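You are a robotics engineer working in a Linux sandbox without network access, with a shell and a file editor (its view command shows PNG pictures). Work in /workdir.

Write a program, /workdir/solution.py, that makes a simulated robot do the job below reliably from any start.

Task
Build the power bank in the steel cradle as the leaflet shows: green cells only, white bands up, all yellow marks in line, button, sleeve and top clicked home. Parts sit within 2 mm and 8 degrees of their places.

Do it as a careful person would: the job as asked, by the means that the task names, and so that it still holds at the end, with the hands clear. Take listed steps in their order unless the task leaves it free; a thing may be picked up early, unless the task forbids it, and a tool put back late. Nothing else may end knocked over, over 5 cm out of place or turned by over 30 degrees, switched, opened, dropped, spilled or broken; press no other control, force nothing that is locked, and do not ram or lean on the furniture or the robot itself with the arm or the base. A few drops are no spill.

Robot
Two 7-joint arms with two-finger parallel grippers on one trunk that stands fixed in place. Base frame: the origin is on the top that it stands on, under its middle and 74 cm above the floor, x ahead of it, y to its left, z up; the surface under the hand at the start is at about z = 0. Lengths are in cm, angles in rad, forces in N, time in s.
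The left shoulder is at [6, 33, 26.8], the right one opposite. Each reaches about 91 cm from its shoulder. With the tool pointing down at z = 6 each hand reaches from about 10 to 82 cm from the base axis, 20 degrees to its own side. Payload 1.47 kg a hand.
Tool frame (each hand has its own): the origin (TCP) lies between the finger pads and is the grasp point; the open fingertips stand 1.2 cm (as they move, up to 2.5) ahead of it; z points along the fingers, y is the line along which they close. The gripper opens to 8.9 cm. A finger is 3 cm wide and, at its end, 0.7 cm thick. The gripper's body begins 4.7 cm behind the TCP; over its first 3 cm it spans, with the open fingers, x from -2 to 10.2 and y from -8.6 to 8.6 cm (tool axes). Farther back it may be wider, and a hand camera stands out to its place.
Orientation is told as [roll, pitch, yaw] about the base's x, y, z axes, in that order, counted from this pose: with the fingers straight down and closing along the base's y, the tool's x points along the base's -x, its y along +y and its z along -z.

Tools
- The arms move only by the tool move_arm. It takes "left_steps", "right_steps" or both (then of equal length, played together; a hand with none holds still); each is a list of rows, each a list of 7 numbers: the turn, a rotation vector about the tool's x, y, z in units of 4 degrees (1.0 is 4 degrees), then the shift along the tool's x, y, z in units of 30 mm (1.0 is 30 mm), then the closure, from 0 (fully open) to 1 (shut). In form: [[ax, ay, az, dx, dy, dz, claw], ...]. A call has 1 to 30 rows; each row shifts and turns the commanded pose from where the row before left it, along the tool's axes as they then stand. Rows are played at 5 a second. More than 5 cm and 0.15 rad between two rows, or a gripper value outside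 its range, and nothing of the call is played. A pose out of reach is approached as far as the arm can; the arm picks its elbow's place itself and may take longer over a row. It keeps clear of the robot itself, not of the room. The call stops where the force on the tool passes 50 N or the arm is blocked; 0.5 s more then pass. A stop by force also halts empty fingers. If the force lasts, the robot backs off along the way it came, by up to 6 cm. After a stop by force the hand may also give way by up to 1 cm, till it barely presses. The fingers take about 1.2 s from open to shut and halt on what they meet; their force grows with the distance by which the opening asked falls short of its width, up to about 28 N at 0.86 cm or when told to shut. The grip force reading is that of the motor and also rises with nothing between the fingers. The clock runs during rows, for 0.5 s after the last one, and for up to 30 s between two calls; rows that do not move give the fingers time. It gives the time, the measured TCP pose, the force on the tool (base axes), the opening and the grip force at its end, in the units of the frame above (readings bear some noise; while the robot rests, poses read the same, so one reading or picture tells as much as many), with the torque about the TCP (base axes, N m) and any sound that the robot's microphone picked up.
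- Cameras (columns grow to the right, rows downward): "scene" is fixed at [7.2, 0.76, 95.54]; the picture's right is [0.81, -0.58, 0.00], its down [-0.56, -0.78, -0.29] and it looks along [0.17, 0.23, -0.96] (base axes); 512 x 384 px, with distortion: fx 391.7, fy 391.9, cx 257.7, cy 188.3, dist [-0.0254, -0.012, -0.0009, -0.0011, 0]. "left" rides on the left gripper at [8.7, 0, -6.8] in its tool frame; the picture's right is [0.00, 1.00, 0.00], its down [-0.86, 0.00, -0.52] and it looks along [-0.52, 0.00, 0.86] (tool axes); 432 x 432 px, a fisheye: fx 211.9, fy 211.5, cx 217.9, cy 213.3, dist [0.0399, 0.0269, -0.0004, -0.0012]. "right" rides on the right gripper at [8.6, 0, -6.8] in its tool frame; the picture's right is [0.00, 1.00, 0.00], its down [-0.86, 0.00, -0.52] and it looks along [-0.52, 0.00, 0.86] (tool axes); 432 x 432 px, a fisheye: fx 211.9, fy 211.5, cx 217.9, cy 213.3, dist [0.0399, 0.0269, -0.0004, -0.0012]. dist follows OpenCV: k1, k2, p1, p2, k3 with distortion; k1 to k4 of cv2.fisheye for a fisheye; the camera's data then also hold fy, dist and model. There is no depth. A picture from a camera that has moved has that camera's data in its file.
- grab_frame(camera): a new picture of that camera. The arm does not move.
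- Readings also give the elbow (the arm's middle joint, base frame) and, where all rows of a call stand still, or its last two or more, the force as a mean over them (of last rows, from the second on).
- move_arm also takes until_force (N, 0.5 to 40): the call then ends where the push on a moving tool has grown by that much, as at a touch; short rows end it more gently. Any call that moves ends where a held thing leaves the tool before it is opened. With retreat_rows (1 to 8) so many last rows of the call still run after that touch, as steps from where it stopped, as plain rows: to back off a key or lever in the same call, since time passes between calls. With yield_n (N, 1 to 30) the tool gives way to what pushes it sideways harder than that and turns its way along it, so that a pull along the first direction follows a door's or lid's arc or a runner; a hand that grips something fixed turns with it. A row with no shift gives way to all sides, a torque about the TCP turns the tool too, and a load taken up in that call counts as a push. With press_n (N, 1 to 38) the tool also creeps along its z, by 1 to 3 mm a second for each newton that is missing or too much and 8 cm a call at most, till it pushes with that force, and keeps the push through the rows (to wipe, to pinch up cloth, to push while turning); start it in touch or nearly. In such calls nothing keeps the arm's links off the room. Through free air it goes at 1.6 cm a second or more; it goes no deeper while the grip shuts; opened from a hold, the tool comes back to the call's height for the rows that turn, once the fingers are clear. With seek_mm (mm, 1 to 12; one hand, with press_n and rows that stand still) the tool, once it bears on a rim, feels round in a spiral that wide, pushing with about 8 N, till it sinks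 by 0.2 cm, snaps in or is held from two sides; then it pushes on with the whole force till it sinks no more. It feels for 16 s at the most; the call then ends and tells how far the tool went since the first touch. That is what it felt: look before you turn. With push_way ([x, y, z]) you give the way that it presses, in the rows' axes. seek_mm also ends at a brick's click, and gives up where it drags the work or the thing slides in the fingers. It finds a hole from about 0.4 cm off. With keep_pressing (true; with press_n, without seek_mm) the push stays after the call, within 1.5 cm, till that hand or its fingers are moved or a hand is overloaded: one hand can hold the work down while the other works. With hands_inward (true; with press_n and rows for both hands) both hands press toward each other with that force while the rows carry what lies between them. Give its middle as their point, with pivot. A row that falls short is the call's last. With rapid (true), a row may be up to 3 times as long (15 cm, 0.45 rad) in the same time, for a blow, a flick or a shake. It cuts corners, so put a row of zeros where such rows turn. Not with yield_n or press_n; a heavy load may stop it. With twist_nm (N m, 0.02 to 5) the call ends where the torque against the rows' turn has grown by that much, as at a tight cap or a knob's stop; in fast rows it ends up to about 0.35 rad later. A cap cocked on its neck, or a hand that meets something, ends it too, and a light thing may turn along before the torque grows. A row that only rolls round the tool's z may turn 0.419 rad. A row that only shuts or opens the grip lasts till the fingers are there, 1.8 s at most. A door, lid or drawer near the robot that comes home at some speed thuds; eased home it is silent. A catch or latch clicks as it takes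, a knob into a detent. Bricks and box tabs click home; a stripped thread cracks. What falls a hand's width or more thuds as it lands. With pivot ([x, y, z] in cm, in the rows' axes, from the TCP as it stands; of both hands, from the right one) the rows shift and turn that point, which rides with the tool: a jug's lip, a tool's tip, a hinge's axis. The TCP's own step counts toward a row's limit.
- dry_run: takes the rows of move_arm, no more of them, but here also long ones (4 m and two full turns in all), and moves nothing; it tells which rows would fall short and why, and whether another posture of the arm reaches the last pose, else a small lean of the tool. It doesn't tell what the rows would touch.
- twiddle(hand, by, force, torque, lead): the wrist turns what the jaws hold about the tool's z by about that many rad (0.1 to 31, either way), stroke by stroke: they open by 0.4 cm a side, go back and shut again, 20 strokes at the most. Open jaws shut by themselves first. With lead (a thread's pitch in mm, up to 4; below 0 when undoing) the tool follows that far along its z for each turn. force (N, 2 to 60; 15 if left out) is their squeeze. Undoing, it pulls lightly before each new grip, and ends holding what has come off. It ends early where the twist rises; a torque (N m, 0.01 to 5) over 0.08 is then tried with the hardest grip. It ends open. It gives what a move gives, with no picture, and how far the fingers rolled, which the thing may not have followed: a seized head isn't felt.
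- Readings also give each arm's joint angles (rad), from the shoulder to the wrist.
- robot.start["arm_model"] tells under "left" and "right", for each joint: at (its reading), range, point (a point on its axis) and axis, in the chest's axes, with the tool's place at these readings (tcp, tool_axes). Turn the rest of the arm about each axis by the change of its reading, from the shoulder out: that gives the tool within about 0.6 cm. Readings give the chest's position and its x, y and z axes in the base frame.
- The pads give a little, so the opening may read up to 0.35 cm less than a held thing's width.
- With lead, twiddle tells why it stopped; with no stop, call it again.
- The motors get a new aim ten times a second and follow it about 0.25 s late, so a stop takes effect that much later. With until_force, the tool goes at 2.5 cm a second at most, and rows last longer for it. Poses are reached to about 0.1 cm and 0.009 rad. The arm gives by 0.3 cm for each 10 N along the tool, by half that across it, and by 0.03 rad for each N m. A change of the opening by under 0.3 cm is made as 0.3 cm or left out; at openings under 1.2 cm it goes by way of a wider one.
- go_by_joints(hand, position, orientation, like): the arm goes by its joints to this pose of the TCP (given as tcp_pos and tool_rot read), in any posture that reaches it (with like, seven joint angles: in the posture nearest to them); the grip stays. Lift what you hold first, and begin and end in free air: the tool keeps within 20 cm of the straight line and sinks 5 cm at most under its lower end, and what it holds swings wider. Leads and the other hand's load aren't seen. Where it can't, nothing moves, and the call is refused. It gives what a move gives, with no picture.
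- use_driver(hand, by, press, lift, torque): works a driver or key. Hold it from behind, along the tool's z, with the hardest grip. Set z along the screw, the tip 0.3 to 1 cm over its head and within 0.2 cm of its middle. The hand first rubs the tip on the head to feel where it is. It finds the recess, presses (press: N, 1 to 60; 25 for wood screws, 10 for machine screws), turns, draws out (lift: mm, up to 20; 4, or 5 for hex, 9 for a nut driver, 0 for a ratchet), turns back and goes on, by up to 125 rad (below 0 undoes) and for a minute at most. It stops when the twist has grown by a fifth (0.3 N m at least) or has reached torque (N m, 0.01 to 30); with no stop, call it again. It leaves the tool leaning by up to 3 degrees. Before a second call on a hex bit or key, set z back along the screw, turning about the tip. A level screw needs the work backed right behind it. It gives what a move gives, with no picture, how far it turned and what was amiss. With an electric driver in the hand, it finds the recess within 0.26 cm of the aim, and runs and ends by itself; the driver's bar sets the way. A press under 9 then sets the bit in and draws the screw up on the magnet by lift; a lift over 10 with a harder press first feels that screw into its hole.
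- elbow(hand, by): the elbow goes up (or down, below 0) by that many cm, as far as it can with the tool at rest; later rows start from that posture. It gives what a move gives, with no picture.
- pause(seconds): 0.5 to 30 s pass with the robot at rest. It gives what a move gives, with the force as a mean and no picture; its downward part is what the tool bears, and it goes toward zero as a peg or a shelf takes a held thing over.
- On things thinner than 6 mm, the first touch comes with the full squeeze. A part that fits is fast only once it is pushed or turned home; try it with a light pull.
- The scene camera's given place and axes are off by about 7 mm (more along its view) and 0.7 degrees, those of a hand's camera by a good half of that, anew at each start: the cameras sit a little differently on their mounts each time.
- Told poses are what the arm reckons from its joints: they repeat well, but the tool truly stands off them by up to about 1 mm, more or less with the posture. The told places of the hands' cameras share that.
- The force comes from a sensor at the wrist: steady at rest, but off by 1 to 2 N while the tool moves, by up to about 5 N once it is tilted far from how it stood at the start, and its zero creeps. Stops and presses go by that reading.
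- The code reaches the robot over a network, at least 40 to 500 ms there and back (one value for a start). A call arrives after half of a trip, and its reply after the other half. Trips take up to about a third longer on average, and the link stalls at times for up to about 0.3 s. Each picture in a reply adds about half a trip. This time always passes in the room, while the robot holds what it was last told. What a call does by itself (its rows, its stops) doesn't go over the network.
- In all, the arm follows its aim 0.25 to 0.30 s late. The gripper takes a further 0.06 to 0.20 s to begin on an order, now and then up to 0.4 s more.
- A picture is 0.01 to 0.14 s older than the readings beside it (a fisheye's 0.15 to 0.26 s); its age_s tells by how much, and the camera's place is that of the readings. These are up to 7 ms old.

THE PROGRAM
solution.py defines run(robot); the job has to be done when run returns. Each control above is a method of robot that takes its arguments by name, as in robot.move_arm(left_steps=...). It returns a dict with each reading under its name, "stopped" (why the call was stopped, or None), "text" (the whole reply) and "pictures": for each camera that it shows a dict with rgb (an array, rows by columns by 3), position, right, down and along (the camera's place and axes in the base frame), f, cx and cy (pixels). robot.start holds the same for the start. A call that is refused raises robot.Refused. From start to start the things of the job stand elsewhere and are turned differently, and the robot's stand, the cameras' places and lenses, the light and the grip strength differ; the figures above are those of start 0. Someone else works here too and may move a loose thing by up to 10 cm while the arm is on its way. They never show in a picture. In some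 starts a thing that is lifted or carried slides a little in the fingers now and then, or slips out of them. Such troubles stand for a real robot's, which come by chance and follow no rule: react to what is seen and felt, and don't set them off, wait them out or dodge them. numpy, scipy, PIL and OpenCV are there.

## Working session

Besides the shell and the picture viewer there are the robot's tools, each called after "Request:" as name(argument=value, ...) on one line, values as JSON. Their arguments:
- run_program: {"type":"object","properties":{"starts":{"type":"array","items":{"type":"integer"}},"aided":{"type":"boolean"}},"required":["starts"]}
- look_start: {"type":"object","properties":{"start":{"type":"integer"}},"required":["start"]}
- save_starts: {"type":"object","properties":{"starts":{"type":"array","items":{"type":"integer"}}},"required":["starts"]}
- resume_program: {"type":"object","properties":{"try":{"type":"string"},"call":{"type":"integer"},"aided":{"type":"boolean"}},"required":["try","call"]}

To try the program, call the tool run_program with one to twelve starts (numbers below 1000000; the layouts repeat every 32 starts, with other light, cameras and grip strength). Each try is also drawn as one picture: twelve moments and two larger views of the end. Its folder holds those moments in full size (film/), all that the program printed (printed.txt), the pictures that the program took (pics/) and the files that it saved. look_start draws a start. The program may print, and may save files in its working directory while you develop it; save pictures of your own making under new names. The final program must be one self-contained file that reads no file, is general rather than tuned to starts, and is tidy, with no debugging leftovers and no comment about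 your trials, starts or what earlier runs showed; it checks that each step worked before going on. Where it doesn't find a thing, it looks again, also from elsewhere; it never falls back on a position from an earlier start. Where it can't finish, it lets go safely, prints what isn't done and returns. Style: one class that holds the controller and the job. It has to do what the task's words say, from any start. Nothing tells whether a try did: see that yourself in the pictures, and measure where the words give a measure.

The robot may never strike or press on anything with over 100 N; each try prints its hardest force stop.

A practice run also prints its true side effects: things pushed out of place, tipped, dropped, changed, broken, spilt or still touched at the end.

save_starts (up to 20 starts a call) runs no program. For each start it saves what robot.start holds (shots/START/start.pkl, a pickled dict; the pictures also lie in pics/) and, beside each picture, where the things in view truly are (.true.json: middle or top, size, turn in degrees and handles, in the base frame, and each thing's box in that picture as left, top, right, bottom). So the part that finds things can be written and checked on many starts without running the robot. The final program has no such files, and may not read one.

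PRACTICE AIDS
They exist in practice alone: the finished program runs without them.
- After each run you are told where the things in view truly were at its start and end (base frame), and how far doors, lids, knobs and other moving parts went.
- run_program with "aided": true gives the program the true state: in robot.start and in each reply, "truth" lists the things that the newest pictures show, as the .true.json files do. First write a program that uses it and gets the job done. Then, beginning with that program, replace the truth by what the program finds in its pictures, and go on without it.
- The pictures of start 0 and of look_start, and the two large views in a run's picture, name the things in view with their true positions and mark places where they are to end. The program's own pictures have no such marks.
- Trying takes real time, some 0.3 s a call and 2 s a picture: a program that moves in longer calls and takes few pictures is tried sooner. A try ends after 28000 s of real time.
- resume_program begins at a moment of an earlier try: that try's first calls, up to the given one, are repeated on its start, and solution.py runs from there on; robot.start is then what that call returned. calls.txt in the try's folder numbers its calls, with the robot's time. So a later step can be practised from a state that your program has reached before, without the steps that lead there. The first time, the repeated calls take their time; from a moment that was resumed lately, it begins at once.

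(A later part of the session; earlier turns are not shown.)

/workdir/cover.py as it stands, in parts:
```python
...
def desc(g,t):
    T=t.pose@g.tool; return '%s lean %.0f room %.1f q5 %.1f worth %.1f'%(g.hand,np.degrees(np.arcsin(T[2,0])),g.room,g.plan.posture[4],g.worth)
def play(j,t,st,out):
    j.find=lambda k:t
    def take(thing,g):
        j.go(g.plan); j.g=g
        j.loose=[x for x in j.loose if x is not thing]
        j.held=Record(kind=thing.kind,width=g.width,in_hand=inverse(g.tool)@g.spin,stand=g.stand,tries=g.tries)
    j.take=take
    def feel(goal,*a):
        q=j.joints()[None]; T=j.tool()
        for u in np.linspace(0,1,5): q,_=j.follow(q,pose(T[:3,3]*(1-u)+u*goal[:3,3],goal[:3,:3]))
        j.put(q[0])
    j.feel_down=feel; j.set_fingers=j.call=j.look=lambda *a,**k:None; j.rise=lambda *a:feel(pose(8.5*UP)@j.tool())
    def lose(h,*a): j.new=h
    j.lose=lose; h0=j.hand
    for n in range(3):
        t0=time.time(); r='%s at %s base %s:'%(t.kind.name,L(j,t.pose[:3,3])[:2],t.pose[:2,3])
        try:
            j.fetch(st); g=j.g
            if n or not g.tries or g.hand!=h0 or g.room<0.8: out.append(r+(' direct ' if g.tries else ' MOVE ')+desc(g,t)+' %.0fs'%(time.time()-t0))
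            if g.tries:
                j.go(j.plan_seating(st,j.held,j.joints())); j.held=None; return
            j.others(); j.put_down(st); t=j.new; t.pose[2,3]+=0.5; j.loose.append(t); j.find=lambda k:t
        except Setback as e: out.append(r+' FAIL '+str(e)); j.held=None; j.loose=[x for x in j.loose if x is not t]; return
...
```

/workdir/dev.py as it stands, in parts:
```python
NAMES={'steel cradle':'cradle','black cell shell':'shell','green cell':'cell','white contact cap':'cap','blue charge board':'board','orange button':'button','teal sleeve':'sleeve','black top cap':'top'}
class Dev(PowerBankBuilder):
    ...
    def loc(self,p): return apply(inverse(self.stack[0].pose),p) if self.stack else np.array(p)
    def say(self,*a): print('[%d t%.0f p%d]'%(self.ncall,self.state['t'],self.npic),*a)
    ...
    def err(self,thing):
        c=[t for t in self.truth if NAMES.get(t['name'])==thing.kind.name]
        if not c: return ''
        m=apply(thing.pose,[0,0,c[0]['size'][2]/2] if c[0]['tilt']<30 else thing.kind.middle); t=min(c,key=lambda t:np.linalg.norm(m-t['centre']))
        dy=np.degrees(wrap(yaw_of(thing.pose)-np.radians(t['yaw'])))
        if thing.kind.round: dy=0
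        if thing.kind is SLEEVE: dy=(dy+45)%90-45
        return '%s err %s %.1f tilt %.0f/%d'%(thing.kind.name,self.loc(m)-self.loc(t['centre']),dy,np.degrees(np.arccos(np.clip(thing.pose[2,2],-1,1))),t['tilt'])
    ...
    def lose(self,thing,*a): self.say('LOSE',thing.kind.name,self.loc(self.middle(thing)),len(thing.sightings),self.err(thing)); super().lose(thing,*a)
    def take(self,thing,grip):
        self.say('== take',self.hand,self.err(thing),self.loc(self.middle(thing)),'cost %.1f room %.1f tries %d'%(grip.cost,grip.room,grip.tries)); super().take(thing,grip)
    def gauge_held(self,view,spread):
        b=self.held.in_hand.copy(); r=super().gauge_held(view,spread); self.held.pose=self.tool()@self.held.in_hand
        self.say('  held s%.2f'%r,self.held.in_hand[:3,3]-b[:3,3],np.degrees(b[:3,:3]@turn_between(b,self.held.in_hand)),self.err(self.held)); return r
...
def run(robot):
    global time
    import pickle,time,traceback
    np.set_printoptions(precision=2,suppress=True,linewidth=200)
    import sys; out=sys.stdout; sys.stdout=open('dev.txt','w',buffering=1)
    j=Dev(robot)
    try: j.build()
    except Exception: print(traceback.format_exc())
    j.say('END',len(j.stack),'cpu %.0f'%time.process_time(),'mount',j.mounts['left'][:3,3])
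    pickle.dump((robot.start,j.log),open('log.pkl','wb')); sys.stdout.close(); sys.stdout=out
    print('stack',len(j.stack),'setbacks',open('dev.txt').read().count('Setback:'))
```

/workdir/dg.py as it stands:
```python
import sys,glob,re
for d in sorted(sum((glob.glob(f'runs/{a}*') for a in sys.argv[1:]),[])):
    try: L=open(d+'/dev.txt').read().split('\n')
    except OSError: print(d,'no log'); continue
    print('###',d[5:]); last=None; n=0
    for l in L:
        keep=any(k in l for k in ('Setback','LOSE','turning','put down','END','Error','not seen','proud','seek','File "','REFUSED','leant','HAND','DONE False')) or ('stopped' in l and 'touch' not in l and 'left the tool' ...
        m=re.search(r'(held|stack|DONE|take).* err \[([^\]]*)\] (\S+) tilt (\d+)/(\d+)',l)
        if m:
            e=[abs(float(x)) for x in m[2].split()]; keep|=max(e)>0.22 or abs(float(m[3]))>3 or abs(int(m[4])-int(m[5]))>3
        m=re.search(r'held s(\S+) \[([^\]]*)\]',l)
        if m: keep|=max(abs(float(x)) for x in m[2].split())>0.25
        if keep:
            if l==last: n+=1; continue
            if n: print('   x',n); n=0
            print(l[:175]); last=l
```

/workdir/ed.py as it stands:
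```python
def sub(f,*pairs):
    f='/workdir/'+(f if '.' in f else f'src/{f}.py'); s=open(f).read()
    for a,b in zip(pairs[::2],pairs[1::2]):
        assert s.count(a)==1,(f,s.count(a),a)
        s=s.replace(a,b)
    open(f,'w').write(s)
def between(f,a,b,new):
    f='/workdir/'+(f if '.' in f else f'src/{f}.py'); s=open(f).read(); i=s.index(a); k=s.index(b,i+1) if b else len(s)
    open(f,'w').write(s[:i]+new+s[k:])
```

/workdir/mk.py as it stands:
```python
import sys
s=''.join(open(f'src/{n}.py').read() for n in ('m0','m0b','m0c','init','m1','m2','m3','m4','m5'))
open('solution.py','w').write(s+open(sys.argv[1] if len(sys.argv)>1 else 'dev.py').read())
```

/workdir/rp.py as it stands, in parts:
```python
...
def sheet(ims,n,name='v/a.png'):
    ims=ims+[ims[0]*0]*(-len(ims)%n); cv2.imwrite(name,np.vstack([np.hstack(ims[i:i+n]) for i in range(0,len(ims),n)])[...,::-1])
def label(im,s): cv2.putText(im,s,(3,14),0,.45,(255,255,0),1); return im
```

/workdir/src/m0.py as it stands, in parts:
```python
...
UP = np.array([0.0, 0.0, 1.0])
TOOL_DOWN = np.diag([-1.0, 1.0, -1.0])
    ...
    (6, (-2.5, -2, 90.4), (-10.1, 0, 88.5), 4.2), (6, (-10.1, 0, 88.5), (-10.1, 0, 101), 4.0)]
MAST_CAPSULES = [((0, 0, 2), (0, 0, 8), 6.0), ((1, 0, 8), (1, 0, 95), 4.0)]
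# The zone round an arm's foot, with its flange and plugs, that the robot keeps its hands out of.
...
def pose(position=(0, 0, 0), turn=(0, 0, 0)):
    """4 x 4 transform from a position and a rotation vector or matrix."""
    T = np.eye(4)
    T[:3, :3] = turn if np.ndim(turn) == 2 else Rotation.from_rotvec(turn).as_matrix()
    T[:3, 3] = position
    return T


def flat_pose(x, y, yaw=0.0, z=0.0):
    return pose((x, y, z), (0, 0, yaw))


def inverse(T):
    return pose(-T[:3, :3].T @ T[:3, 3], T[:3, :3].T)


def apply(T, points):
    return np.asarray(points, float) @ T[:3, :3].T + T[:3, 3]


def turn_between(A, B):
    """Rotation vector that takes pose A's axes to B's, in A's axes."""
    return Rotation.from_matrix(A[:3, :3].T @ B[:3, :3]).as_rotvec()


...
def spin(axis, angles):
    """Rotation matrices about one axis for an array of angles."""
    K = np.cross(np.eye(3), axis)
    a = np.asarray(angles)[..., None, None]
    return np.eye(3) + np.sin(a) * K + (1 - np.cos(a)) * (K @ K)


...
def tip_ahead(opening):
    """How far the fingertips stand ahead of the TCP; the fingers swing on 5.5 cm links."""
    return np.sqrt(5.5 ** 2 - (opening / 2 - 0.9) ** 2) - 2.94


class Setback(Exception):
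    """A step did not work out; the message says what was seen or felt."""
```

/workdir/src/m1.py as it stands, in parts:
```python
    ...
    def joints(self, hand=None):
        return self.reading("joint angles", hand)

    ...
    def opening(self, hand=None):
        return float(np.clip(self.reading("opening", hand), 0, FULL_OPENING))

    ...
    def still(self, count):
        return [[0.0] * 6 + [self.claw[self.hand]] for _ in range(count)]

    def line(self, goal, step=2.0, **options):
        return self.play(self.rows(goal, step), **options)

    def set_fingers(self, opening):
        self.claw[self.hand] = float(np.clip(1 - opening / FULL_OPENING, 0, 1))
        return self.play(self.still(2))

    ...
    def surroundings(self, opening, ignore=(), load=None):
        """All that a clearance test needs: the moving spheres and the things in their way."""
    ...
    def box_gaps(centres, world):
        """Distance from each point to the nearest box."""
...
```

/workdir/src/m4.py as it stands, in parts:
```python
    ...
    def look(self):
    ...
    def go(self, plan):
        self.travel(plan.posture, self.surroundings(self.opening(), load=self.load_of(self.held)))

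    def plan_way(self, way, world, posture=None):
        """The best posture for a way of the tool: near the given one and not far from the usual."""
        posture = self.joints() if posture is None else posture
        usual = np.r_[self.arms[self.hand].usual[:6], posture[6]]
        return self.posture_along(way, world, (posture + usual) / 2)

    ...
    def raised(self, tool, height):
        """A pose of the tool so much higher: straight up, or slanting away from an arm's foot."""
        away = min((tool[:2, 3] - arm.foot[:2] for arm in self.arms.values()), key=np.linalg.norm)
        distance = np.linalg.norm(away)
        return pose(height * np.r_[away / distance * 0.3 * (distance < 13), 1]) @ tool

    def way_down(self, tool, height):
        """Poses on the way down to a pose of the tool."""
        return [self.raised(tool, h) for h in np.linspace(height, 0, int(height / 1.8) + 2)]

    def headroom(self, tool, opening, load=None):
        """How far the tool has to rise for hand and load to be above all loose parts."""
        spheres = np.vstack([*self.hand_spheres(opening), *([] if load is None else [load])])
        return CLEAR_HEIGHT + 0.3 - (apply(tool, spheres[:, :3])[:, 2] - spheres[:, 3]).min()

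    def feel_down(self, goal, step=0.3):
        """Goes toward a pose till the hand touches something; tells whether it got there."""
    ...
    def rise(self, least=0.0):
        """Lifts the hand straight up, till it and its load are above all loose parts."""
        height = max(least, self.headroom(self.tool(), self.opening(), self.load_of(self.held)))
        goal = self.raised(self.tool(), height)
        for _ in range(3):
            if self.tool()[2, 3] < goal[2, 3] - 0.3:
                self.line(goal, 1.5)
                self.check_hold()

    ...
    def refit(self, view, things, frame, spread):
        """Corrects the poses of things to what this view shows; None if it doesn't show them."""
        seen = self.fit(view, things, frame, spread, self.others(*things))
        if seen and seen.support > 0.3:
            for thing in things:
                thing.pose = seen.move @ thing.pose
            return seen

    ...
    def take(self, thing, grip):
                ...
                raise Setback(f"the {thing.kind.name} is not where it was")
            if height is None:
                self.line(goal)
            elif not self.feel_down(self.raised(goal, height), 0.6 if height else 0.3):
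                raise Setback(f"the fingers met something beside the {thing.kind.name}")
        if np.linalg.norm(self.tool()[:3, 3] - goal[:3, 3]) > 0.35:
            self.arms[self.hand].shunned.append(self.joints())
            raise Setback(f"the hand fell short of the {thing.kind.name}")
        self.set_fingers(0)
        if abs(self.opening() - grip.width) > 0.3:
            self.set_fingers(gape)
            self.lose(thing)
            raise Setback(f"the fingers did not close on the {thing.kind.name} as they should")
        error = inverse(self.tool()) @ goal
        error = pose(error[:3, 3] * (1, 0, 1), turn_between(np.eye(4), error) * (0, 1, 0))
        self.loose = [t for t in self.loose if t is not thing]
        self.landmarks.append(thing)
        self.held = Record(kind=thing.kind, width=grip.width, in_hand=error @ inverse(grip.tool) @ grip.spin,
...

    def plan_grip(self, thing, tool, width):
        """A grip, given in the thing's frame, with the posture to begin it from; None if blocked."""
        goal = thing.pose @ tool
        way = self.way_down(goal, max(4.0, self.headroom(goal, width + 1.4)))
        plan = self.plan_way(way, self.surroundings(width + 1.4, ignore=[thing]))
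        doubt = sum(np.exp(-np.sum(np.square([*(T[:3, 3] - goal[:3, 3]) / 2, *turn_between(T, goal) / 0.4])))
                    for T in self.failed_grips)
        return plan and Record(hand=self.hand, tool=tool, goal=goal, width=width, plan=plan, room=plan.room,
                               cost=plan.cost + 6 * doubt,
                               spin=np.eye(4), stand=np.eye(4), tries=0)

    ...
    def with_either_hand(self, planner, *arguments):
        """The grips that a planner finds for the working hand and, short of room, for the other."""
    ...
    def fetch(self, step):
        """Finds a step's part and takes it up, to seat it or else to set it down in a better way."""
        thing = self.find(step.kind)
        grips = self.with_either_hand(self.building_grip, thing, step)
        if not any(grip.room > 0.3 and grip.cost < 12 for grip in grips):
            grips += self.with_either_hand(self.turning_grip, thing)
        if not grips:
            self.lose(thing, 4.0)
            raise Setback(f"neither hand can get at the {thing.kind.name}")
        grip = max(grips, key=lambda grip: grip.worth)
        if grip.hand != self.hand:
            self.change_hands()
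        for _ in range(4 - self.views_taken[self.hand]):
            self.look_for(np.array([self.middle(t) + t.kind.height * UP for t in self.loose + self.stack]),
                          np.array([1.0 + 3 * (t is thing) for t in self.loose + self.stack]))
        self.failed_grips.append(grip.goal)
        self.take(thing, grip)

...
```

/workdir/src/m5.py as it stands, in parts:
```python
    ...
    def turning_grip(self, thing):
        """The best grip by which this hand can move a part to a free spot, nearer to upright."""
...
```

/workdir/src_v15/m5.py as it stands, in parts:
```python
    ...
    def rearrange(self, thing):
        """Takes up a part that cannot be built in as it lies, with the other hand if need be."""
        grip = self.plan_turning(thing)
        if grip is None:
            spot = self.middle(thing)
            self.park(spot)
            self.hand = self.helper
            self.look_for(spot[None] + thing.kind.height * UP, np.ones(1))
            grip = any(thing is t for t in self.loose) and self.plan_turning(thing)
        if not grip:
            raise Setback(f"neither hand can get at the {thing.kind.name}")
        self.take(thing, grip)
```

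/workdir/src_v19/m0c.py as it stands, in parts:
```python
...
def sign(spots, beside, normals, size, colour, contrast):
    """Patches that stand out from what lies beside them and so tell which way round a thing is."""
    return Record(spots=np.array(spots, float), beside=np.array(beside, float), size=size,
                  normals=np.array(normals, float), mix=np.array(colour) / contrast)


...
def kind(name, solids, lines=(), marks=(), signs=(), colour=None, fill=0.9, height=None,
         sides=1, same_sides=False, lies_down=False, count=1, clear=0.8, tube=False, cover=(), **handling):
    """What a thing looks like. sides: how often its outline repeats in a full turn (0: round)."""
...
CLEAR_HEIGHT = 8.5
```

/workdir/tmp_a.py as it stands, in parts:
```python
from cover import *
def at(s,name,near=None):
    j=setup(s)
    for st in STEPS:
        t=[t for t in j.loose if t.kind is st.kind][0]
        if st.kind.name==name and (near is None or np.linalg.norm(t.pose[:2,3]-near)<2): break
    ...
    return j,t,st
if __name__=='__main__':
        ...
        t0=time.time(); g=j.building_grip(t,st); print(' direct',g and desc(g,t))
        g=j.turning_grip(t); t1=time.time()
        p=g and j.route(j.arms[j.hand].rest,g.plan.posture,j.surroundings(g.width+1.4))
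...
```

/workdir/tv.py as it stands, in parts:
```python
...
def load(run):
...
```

View /workdir/v/a.png

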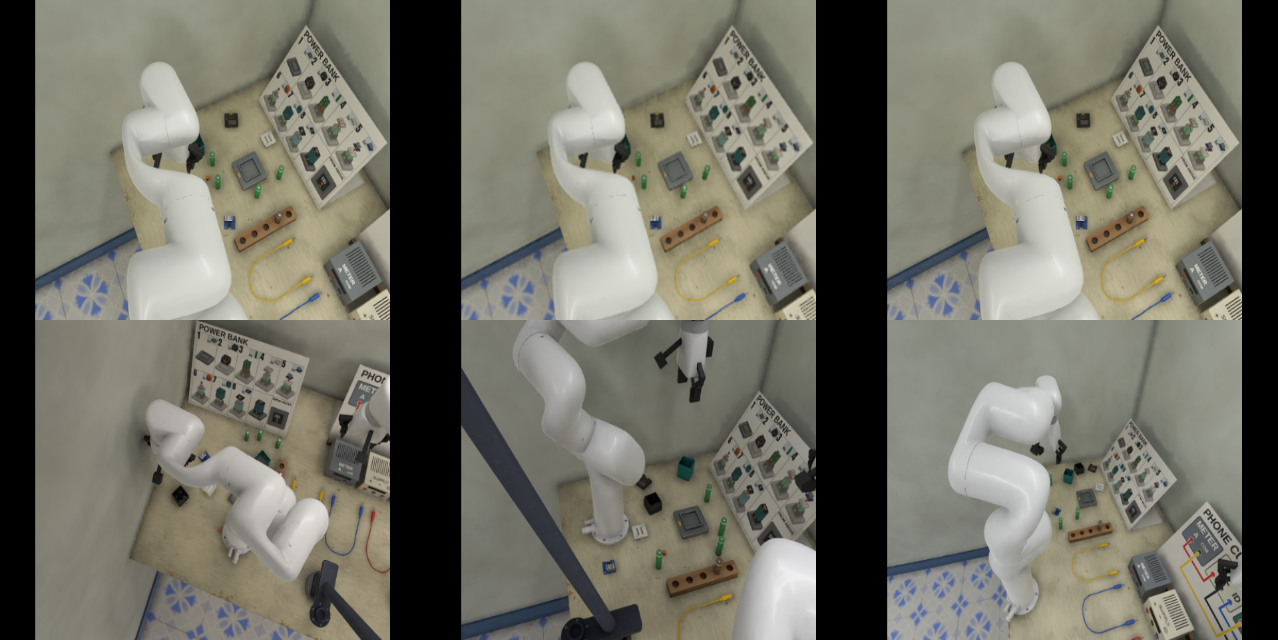

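```bash
cd /workdir; cat > tmp_c.py <<'E'
from rp import *
ims=[]
for s in range(32):
    d=pickle.load(open(f'shots/{s}/start.pkl','rb'))['pictures']['scene']
    R=np.array([d['right'],d['down'],d['along']]); 
    def pr(P):
        L=(np.array(P,float)-d['position'])@R.T; K=np.array([[d['f'],0,d['cx']],[0,d['fy'],d['cy']],[0,0,1.]])
        uv=cv2.projectPoints(L,np.zeros(3),np.zeros(3),K,np.array(d['dist']))[0][:,0]
        return uv[(L[:,2]>5)&(np.abs(L[:,:2]/L[:,2:]).max(1)<.75)&(uv>0).all(1)&(uv<(512,384)).all(1)]
    uv=pr([(0,0,z) for z in range(10,70,4)])
    if len(uv)>9:
        im=(255*(d['rgb']/255)**.6).astype(np.uint8).copy(); a=np.arange(20)*np.pi/10
        for p in pr([(0,0,z) for z in range(0,100,4)]): cv2.circle(im,(int(p[0]),int(p[1])),1,(255,0,0),-1)
        for z in (30,50):
            for p in pr(np.c_[3*np.cos(a),3*np.sin(a),0*a+z]): cv2.circle(im,(int(p[0]),int(p[1])),1,(0,255,0),-1)
        ims.append(label(im,f'{s} {np.round(d["position"])}'))
print(len(ims)); sheet(ims[:6],3)
E
python3 tmp_c.py
```

```text
16
```

View /workdir/v/a.png

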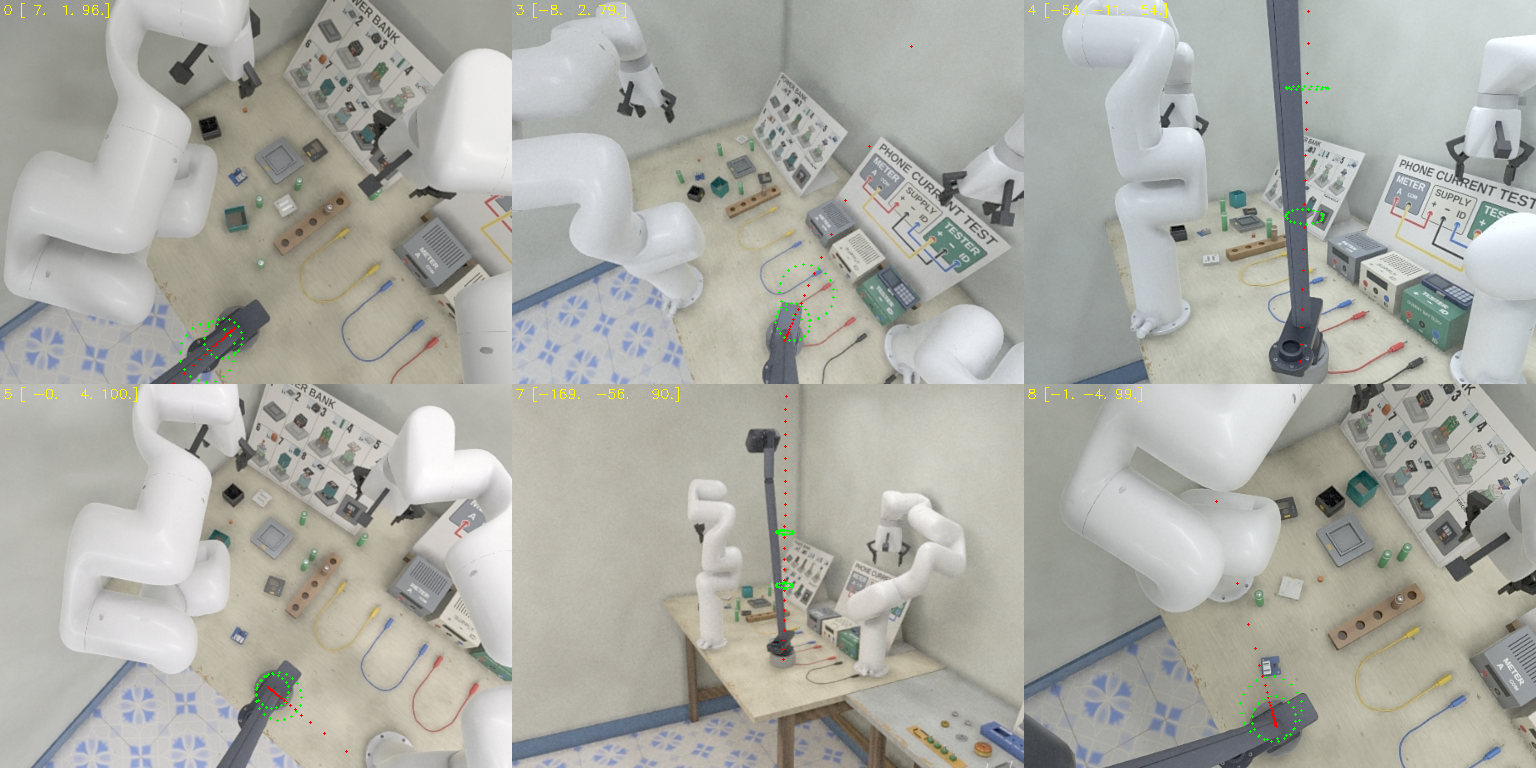

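```bash
cd /workdir; cat > tmp_c.py <<'E'
from rp import *
ims=[]
for s in range(32):
    d=pickle.load(open(f'shots/{s}/start.pkl','rb'))['pictures']['scene']
    R=np.array([d['right'],d['down'],d['along']]); 
    def pr(P):
        L=(np.array(P,float)-d['position'])@R.T; K=np.array([[d['f'],0,d['cx']],[0,d['fy'],d['cy']],[0,0,1.]])
        uv=cv2.projectPoints(L,np.zeros(3),np.zeros(3),K,np.array(d['dist']))[0][:,0]
        return uv[(L[:,2]>5)&(np.abs(L[:,:2]/L[:,2:]).max(1)<.75)&(uv>0).all(1)&(uv<(512,384)).all(1)]
    if len(pr([(0,0,z) for z in range(0,40,4)]))>8 and (abs(d['position'][1])>20 or s==7):
        im=cv2.resize((255*(d['rgb']/255)**.6).astype(np.uint8),None,fx=2,fy=2,interpolation=cv2.INTER_CUBIC)
        for x in (-20,-10,0,10):
            for p in 2*pr([(x,0,z) for z in range(0,100,10)]): cv2.circle(im,(int(p[0]),int(p[1])),2,(255,0,0) if x==0 else (0,255,0),-1)
        u=int(np.clip(2*pr([(0,0,z) for z in range(0,40,4)])[:,0].mean(),200,824))
        ims.append(label(im[:,u-200:u+200].copy(),f'{s} {np.round(d["position"])}')); print(s,np.round(d['position']))
sheet(ims[:4],4)
E
python3 tmp_c.py
```

```text
7 [-169.  -56.   90.]
11 [ 44.  62. 112.]
12 [  3.  57. 100.]
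13 [-71. -61. 118.]
20 [-30. -64.  79.]
22 [ 33.  74. 147.]
27 [ -0.  53. 147.]
28 [ 43.  59. 110.]
31 [  0.  35. 104.]
```

View /workdir/v/a.png

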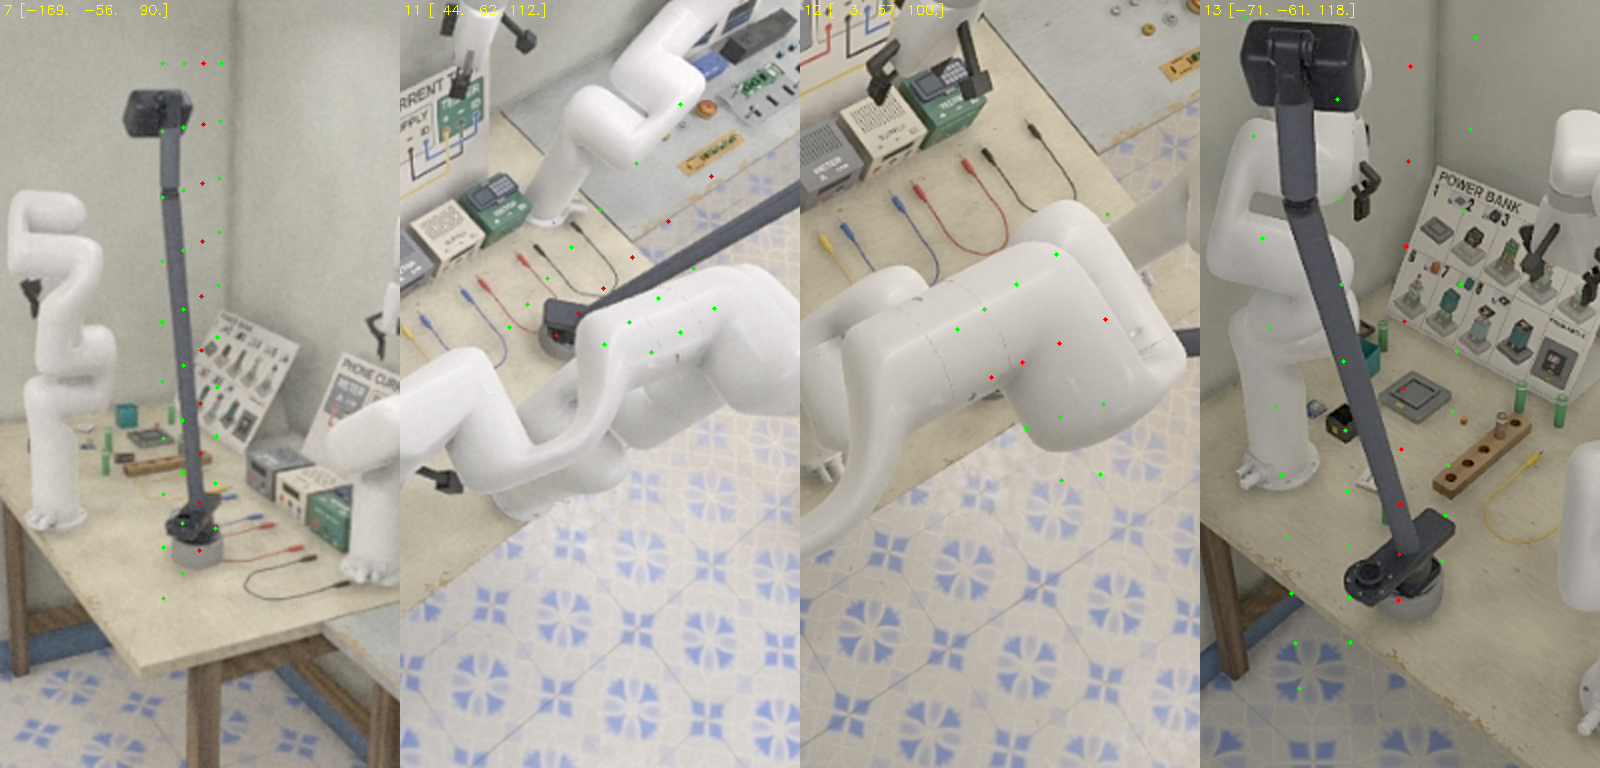

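```bash
cd /workdir; python3 - <<'E'
from ed import *
sub('m0',"MAST_CAPSULES = [((0, 0, 2), (0, 0, 8), 6.0), ((1, 0, 8), (1, 0, 95), 4.0)]",
"""MAST_CAPSULES = [((0, 0, 2), (0, 0, 4), 5.0), ((-8, 0, 10), (7, 0, 10), 2.6),
                 ((2, 0, 10), (-15.5, 0, 68), 2.5), ((-17, 0, 72), (-17, 0, 83), 7.0)]""")
E
python3 mk.py; (timeout 500 python3 tmp_a.py "[(24,'cap'),(24,'board'),(30,'cap')]" > v/c1.txt & timeout 500 python3 tmp_a.py "[(20,'button'),(8,'board'),(31,'cap')]" > v/c2.txt; wait); cat v/c1.txt v/c2.txt | cut -c1-220 | sed 's/array//g'
```

```text
## (24, 'cap') [15.1 28.3] [ 0.56 -0.5  -0.34  1.73 -0.17  1.88  1.75] [ 0.51 -0.49 -0.31  1.73 -0.15  1.88 -2.95]
 direct None
 move ('left lean 60 room -0.6 q5 0.1 worth -5.5', ([-0.29, -0.6 ,  1.59,  2.66,  0.09,  1.46,  2.48]), ([ 0.  ,  0.87, -0.5 ])) 6s route 2 0s
 direct None
 move ('right lean 50 room -0.7 q5 0.6 worth -5.1', ([ 0.96,  0.97,  0.24,  1.09,  0.57,  1.53, -2.16]), ([-0.77,  0.  , -0.64])) 7s route 2 0s
## (24, 'board') [ 3.1 20.1] [ 0.56 -0.5  -0.34  1.73 -0.17  1.88  1.75] [ 0.51 -0.49 -0.31  1.73 -0.15  1.88 -2.95]
 direct left lean 0 room 1.6 q5 -2.5 worth 1.6
 move ('left lean 0 room 1.6 q5 -2.5 worth 0.2', ([-2.61,  0.78, -2.37,  2.89, -2.51, -0.97,  2.25]), ([ 0.,  0., -1.])) 5s route 8 11s
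 direct None
 move ('right lean 70 room -0.1 q5 1.0 worth -4.0', ([ 0.99,  0.68,  0.22,  1.79,  1.  ,  1.42, -2.45]), ([-0.94,  0.07, -0.34])) 4s route 2 0s
## (30, 'cap') [ 1.9 22.6] [ 0.51 -0.49 -0.31  1.73 -0.15  1.88 -2.95] [ 0.51 -0.49 -0.31  1.73 -0.15  1.88 -2.95]
 direct None
 move ('left lean 60 room 1.0 q5 0.1 worth -1.4', ([-2.47,  0.41, -1.47,  2.59,  0.1 ,  1.55,  2.72]), ([ 0.68,  0.53, -0.5 ])) 9s route 5 2s
 direct None
 move ('right lean 60 room 0.6 q5 2.0 worth -1.9', ([ 1.03,  0.21,  0.41,  2.41,  1.96,  0.67, -2.61]), ([-0.53,  0.68, -0.5 ])) 9s route 2 0s
## (20, 'button') [ 4.8 40.7] [-0.48 -0.6   0.54  1.72  0.32  1.94  1.14] [ 0.51 -0.49 -0.31  1.73 -0.15  1.88 -2.95]
 direct None
 move None 13s route None 0s
 direct None
 move None 8s route None 0s
## (8, 'board') [ 5. 11.] [ 0.56 -0.5  -0.34  1.73 -0.17  1.88  1.75] [ 0.51 -0.49 -0.31  1.73 -0.15  1.88 -2.95]
 direct None
 move ('left lean 0 room 2.1 q5 -0.9 worth -0.8', ([ 2.48, -1.14, -0.91,  2.96, -0.86,  1.25, -2.79]), ([ 0.,  0., -1.])) 3s route 4 1s
 direct None
 move ('right lean 0 room 1.7 q5 -0.7 worth -0.4', ([ 0.22,  0.52,  1.46,  2.28, -0.67,  0.92,  0.94]), ([ 0.,  0., -1.])) 3s route 4 0s
## (31, 'cap') [12.7 22.3] [-0.48 -0.6   0.54  1.72  0.32  1.94  1.14] [ 0.51 -0.49 -0.31  1.73 -0.15  1.88 -2.95]
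 direct left lean 0 room -0.1 q5 2.5 worth -0.7
 move ('left lean 0 room 1.2 q5 2.5 worth -0.5', ([ 2.15, -0.73, -0.75,  2.89,  2.54, -0.93, -1.96]), ([ 0.,  0., -1.])) 8s route 5 3s
 direct None
 move ('right lean -30 room 2.0 q5 0.7 worth -0.7', ([1.01, 0.28, 0.31, 2.15, 0.72, 0.6 , 1.47]), ([-0.37,  0.34, -0.87])) 10s route 2 0s
```

```bash
cd /workdir; cat > tmp_e.py <<'E'
from ed import *
sub('m4',"return pose(height * np.r_[away / distance * 0.3 * (distance < 13), 1]) @ tool",
"return pose((*away / distance * min(0.3 * height, 0.9) * (distance < 12), height)) @ tool",
"""        goal = self.raised(self.tool(), height)
        for _ in range(3):
            if self.tool()[2, 3] < goal[2, 3] - 0.3:
""","""        first, last = (self.raised(self.tool(), h) for h in (min(height, 3.0), height))
        for goal in [first] * bool(np.any(first[:2, 3] != self.tool()[:2, 3])) + [last] * 3:
            if self.tool()[2, 3] < goal[2, 3] - 0.3:
""",
"""    def plan_grip(self, thing, tool, width):
        \"\"\"A grip, given in the thing's frame, with the posture to begin it from; None if blocked.\"\"\"
        goal = thing.pose @ tool
        way = self.way_down(goal, max(4.0, self.headroom(goal, width + 1.4)))
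        plan = self.plan_way(way, self.surroundings(width + 1.4, ignore=[thing]))
""","""    def plan_grip(self, thing, tool, width, pull=None):
        \"\"\"A grip, given in the thing's frame, with the posture to begin it from; None if blocked.\"\"\"
        goal, gape = thing.pose @ tool, width and width + 1.4
        way = self.way_down(goal, max(4.0, self.headroom(goal, gape)))
        if pull is not None:
            way += [pose(share * pull) @ goal for share in (0.35, 0.7, 1)]
            way += self.way_down(way[-1], self.headroom(goal, gape))[-2::-1]
        plan = self.plan_way(way, self.surroundings(gape, ignore=[thing]))
""","spin=np.eye(4), stand=np.eye(4), tries=0)","spin=np.eye(4), stand=np.eye(4), tries=0, pull=pull)",
"""        if not grips:
            self.lose(thing, 4.0)""","""        if not any(grip.room > 0.3 and grip.cost < 12 for grip in grips):
            grips += self.with_either_hand(self.pulling_grip, thing)
        if not grips:
            self.lose(thing, 4.0)""",
"""        self.take(thing, grip)
""","""        if grip.pull is None:
            self.take(thing, grip)
        else:
            self.pull(thing, grip)
""")
between('m4',"    def take(self","        self.set_fingers(0)\n        if abs(self.opening() - grip.width)",'''    def approach(self, thing, grip, gape):
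        """Brings the fingers to a loose part, checking on the way down that it still is there."""
        self.set_fingers(gape)
        self.go(grip.plan)
        planned = grip.goal
        top = apply(thing.pose, thing.kind.hull)[:, 2].max()
        over = top + 1.0 + self.headroom(planned, gape) - CLEAR_HEIGHT
        for height in (over, 0.0, None):
            view = self.look()
            seen = any(thing is t for t in self.loose) and self.refit(
                view, [thing], pose(self.middle(thing)), [0.15, 0.15, 0.01, 0.002, 0.002, 1e-4 if thing.kind.round and abs(thing.pose[2, 2]) > 0.7 else 0.03])
            goal = thing.pose @ grip.tool
            if (not seen or thing.misses or np.linalg.norm(goal[:3, 3] - planned[:3, 3]) > 0.8
                    or np.linalg.norm(turn_between(goal, planned)) > 0.25):
                raise Setback(f"the {thing.kind.name} is not where it was")
            if height is None:
                self.line(goal)
            elif not self.feel_down(self.raised(goal, height), 0.6 if height else 0.3):
                raise Setback(f"the fingers met something beside the {thing.kind.name}")
            elif not gape:
                break
        if gape and np.linalg.norm(self.tool()[:3, 3] - goal[:3, 3]) > 0.35:
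            self.arms[self.hand].shunned.append(self.joints())
            raise Setback(f"the hand fell short of the {thing.kind.name}")
        return goal

    def take(self, thing, grip):
        """Picks a loose part up and measures how it sits in the fingers."""
        gape = grip.width + 1.4
        goal = self.approach(thing, grip, gape)
''')
open('src/m5.py','a').write('''
    def pulling_grip(self, thing):
        """The best way for the shut fingertips to draw a low part out of a tight spot."""
        points = apply(thing.pose, thing.kind.hull)
        top, middle = points[:, 2].max(), self.middle(thing)
        if top > 2:
            return None
        ways = spin(UP, np.arange(16) * np.pi / 8)[:, :, 0]
        paths = middle + ways[:, None] * np.linspace(0, 5, 6)[:, None]
        gaps = self.box_gaps(paths, self.surroundings(0, ignore=[thing]))
        for arm in self.arms.values():
            gaps = np.minimum(gaps, np.linalg.norm(paths - arm.foot, axis=2) - 7)
        free = gaps[:, 1:].min(1) > np.minimum(np.linalg.norm(points - middle, axis=1).max() + 0.3, gaps[:, 0])
        free &= (gaps[:, -1] > gaps[:, 0] + 1) & (apply(inverse(self.stack[0].pose), paths[:, -1])[:, 1] > -32)
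        spot, grips = np.r_[points[points[:, 2] > top - 0.05, :2].mean(0), top], []
        for i in sorted(np.flatnonzero(free), key=lambda i: -gaps[i, -1])[:3]:
            for yaw, lean in itertools.product(np.arange(12) * np.pi / 6, np.radians((-35, -15, 15, 35, 55))):
                tool = pose(spot) @ flat_pose(0, 0, yaw) @ pose(turn=TOOL_DOWN) @ pose(turn=(0, lean, 0))
                tool = tool @ pose((1.4 * np.sign(lean), 0, -tip_ahead(0)))
                grip = self.plan_grip(thing, inverse(thing.pose) @ tool, 0, 5 * ways[i])
                if grip:
                    grip.worth = -1.5 + 0.2 * gaps[i, -1] - grip.cost / 4 - 1.5 * max(0, 1 - grip.room)
                    grips.append(grip)
        return max(grips, key=lambda grip: grip.worth, default=None)

    def pull(self, thing, grip):
        """Draws a part over the table, pressing lightly on its top, and looks where it has gone."""
        goal = self.approach(thing, grip, 0)
        self.feel_down(pose(-0.8 * UP) @ goal, 0.15)
        rows = self.still(4) + self.rows(pose(grip.pull) @ self.tool(), 0.4)
        self.play(rows, press_n=3, push_way=(-self.tool()[2, :3]).tolist())
        self.rise()
        self.lose(thing, 6.0)
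        self.set_fingers(7.0)
        self.look()
''')
sub('dev.py',"    def gauge_held(","""    def pull(self,thing,grip):
        self.say('== pull',self.hand,self.err(thing),self.loc(self.middle(thing)),'cost %.1f room %.1f'%(grip.cost,grip.room),grip.pull); super().pull(thing,grip)
        self.say('  pulled',[(self.loc(t['centre']),t['tilt']) for t in self.truth if NAMES.get(t['name'])==thing.kind.name])
    def gauge_held(""")
sub('dg.py',"'put down',","'put down','pull',")
sub('tmp_a.py',"        g=j.turning_grip(t);","        g=j.pulling_grip(t); print(' pull',g and (desc(g,t),g.pull),'%.0fs'%(time.time()-t0))\n        g=j.turning_grip(t);")
sub('cover.py',"    j.take=take\n","""    j.take=take
    def pull(thing,g): j.go(g.plan); j.g=g; thing.pose=pose(g.pull)@thing.pose
    j.pull=pull
""","            if n or not g.tries","            if g.pull is not None: out.append(r+' PULL '+desc(g,t)+str(g.pull)); continue\n            if n or not g.tries","for n in range(3)","for n in range(4)")
E
python3 tmp_e.py; python3 mk.py; (timeout 500 python3 tmp_a.py "[(24,'cap'),(30,'cap')]" > v/c1.txt & timeout 500 python3 tmp_a.py "[(20,'button'),(20,'top')]" > v/c2.txt; wait); cat v/c1.txt v/c2.txt | cut -c1-200 | sed 's/array//g' | grep -v "direct None"
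```

```text
## (24, 'cap') [15.1 28.3] [ 0.56 -0.5  -0.34  1.73 -0.17  1.88  1.75] [ 0.51 -0.49 -0.31  1.73 -0.15  1.88 -2.95]
 pull ('left lean 55 room 0.2 q5 -0.4 worth -2.9', ([5., 0., 0.])) 20s
 move ('left lean 50 room -0.7 q5 0.5 worth -5.8', ([ 2.02,  0.73, -1.81,  2.69,  0.52,  1.7 ,  2.7 ]), ([-0.77,  0.  , -0.64])) 32s route 2 0s
 pull ('right lean 55 room 0.2 q5 1.5 worth -2.3', ([5., 0., 0.])) 20s
 move ('right lean 50 room -0.7 q5 0.6 worth -5.1', ([ 0.98,  0.97,  0.25,  1.1 ,  0.58,  1.51, -2.14]), ([-0.77,  0.  , -0.64])) 30s route 2 0s
## (30, 'cap') [ 1.9 22.6] [ 0.51 -0.49 -0.31  1.73 -0.15  1.88 -2.95] [ 0.51 -0.49 -0.31  1.73 -0.15  1.88 -2.95]
 pull ('left lean 55 room 1.7 q5 0.0 worth -0.6', ([-1.91, -4.62,  0.  ])) 18s
 move ('left lean 60 room 1.0 q5 0.1 worth -1.4', ([-2.47,  0.41, -1.47,  2.59,  0.1 ,  1.55,  2.72]), ([ 0.68,  0.53, -0.5 ])) 32s route 5 3s
 pull None 12s
 move ('right lean -40 room 1.3 q5 -2.0 worth -2.6', ([-0.43, -1.48,  1.46,  1.58, -2.  , -1.06,  0.53]), ([ 0.51,  0.4 , -0.77])) 26s route 6 8s
## (20, 'button') [ 4.8 40.7] [-0.48 -0.6   0.54  1.72  0.32  1.94  1.14] [ 0.51 -0.49 -0.31  1.73 -0.15  1.88 -2.95]
 pull None 21s
 move ('left lean 60 room -0.6 q5 0.3 worth -5.3', ([-0.23,  0.39, -1.65,  2.66,  0.29,  1.62,  2.86]), ([ 0.37, -0.78, -0.5 ])) 47s route 5 4s
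 pull None 3s
 move None 14s route None 0s
## (20, 'top') [16.7 37.6] [-0.48 -0.6   0.54  1.72  0.32  1.94  1.14] [ 0.51 -0.49 -0.31  1.73 -0.15  1.88 -2.95]
 pull ('left lean -35 room 0.8 q5 0.2 worth -1.2', ([0., 5., 0.])) 11s
 move ('left lean -20 room 0.1 q5 -0.6 worth -2.4', ([ 0.1 , -1.35, -0.96,  3.02, -0.62,  1.57,  1.11]), ([-0.14, -0.31, -0.94])) 22s route 2 0s
 pull ('right lean -35 room -0.6 q5 0.5 worth -4.9', ([-1.91,  4.62,  0.  ])) 2s
 move None 8s route None 0s
```

```bash
cd /workdir; python3 - <<'E'
from ed import *
sub('m5',"""        spot, grips = np.r_[points[points[:, 2] > top - 0.05, :2].mean(0), top], []
        for i in sorted(np.flatnonzero(free), key=lambda i: -gaps[i, -1])[:3]:
""","""        face, grips = points[points[:, 2] > top - 0.05], []
        for i in sorted(np.flatnonzero(free), key=lambda i: -gaps[i, -1])[:3]:
            spot = face.mean(0) + ways[i] * max(0, 0.3 * np.ptp(face @ ways[i]) - 0.4)
""")
sub('dev.py',"'cpu %.0f'%time.process_time(),","'cpu %.0f'%time.process_time(),'MB',__import__('resource').getrusage(0).ru_maxrss//1024,")
E
python3 mk.py; rm -rf runs/00* runs/01[0-4]*
```

```text
(no output)
```

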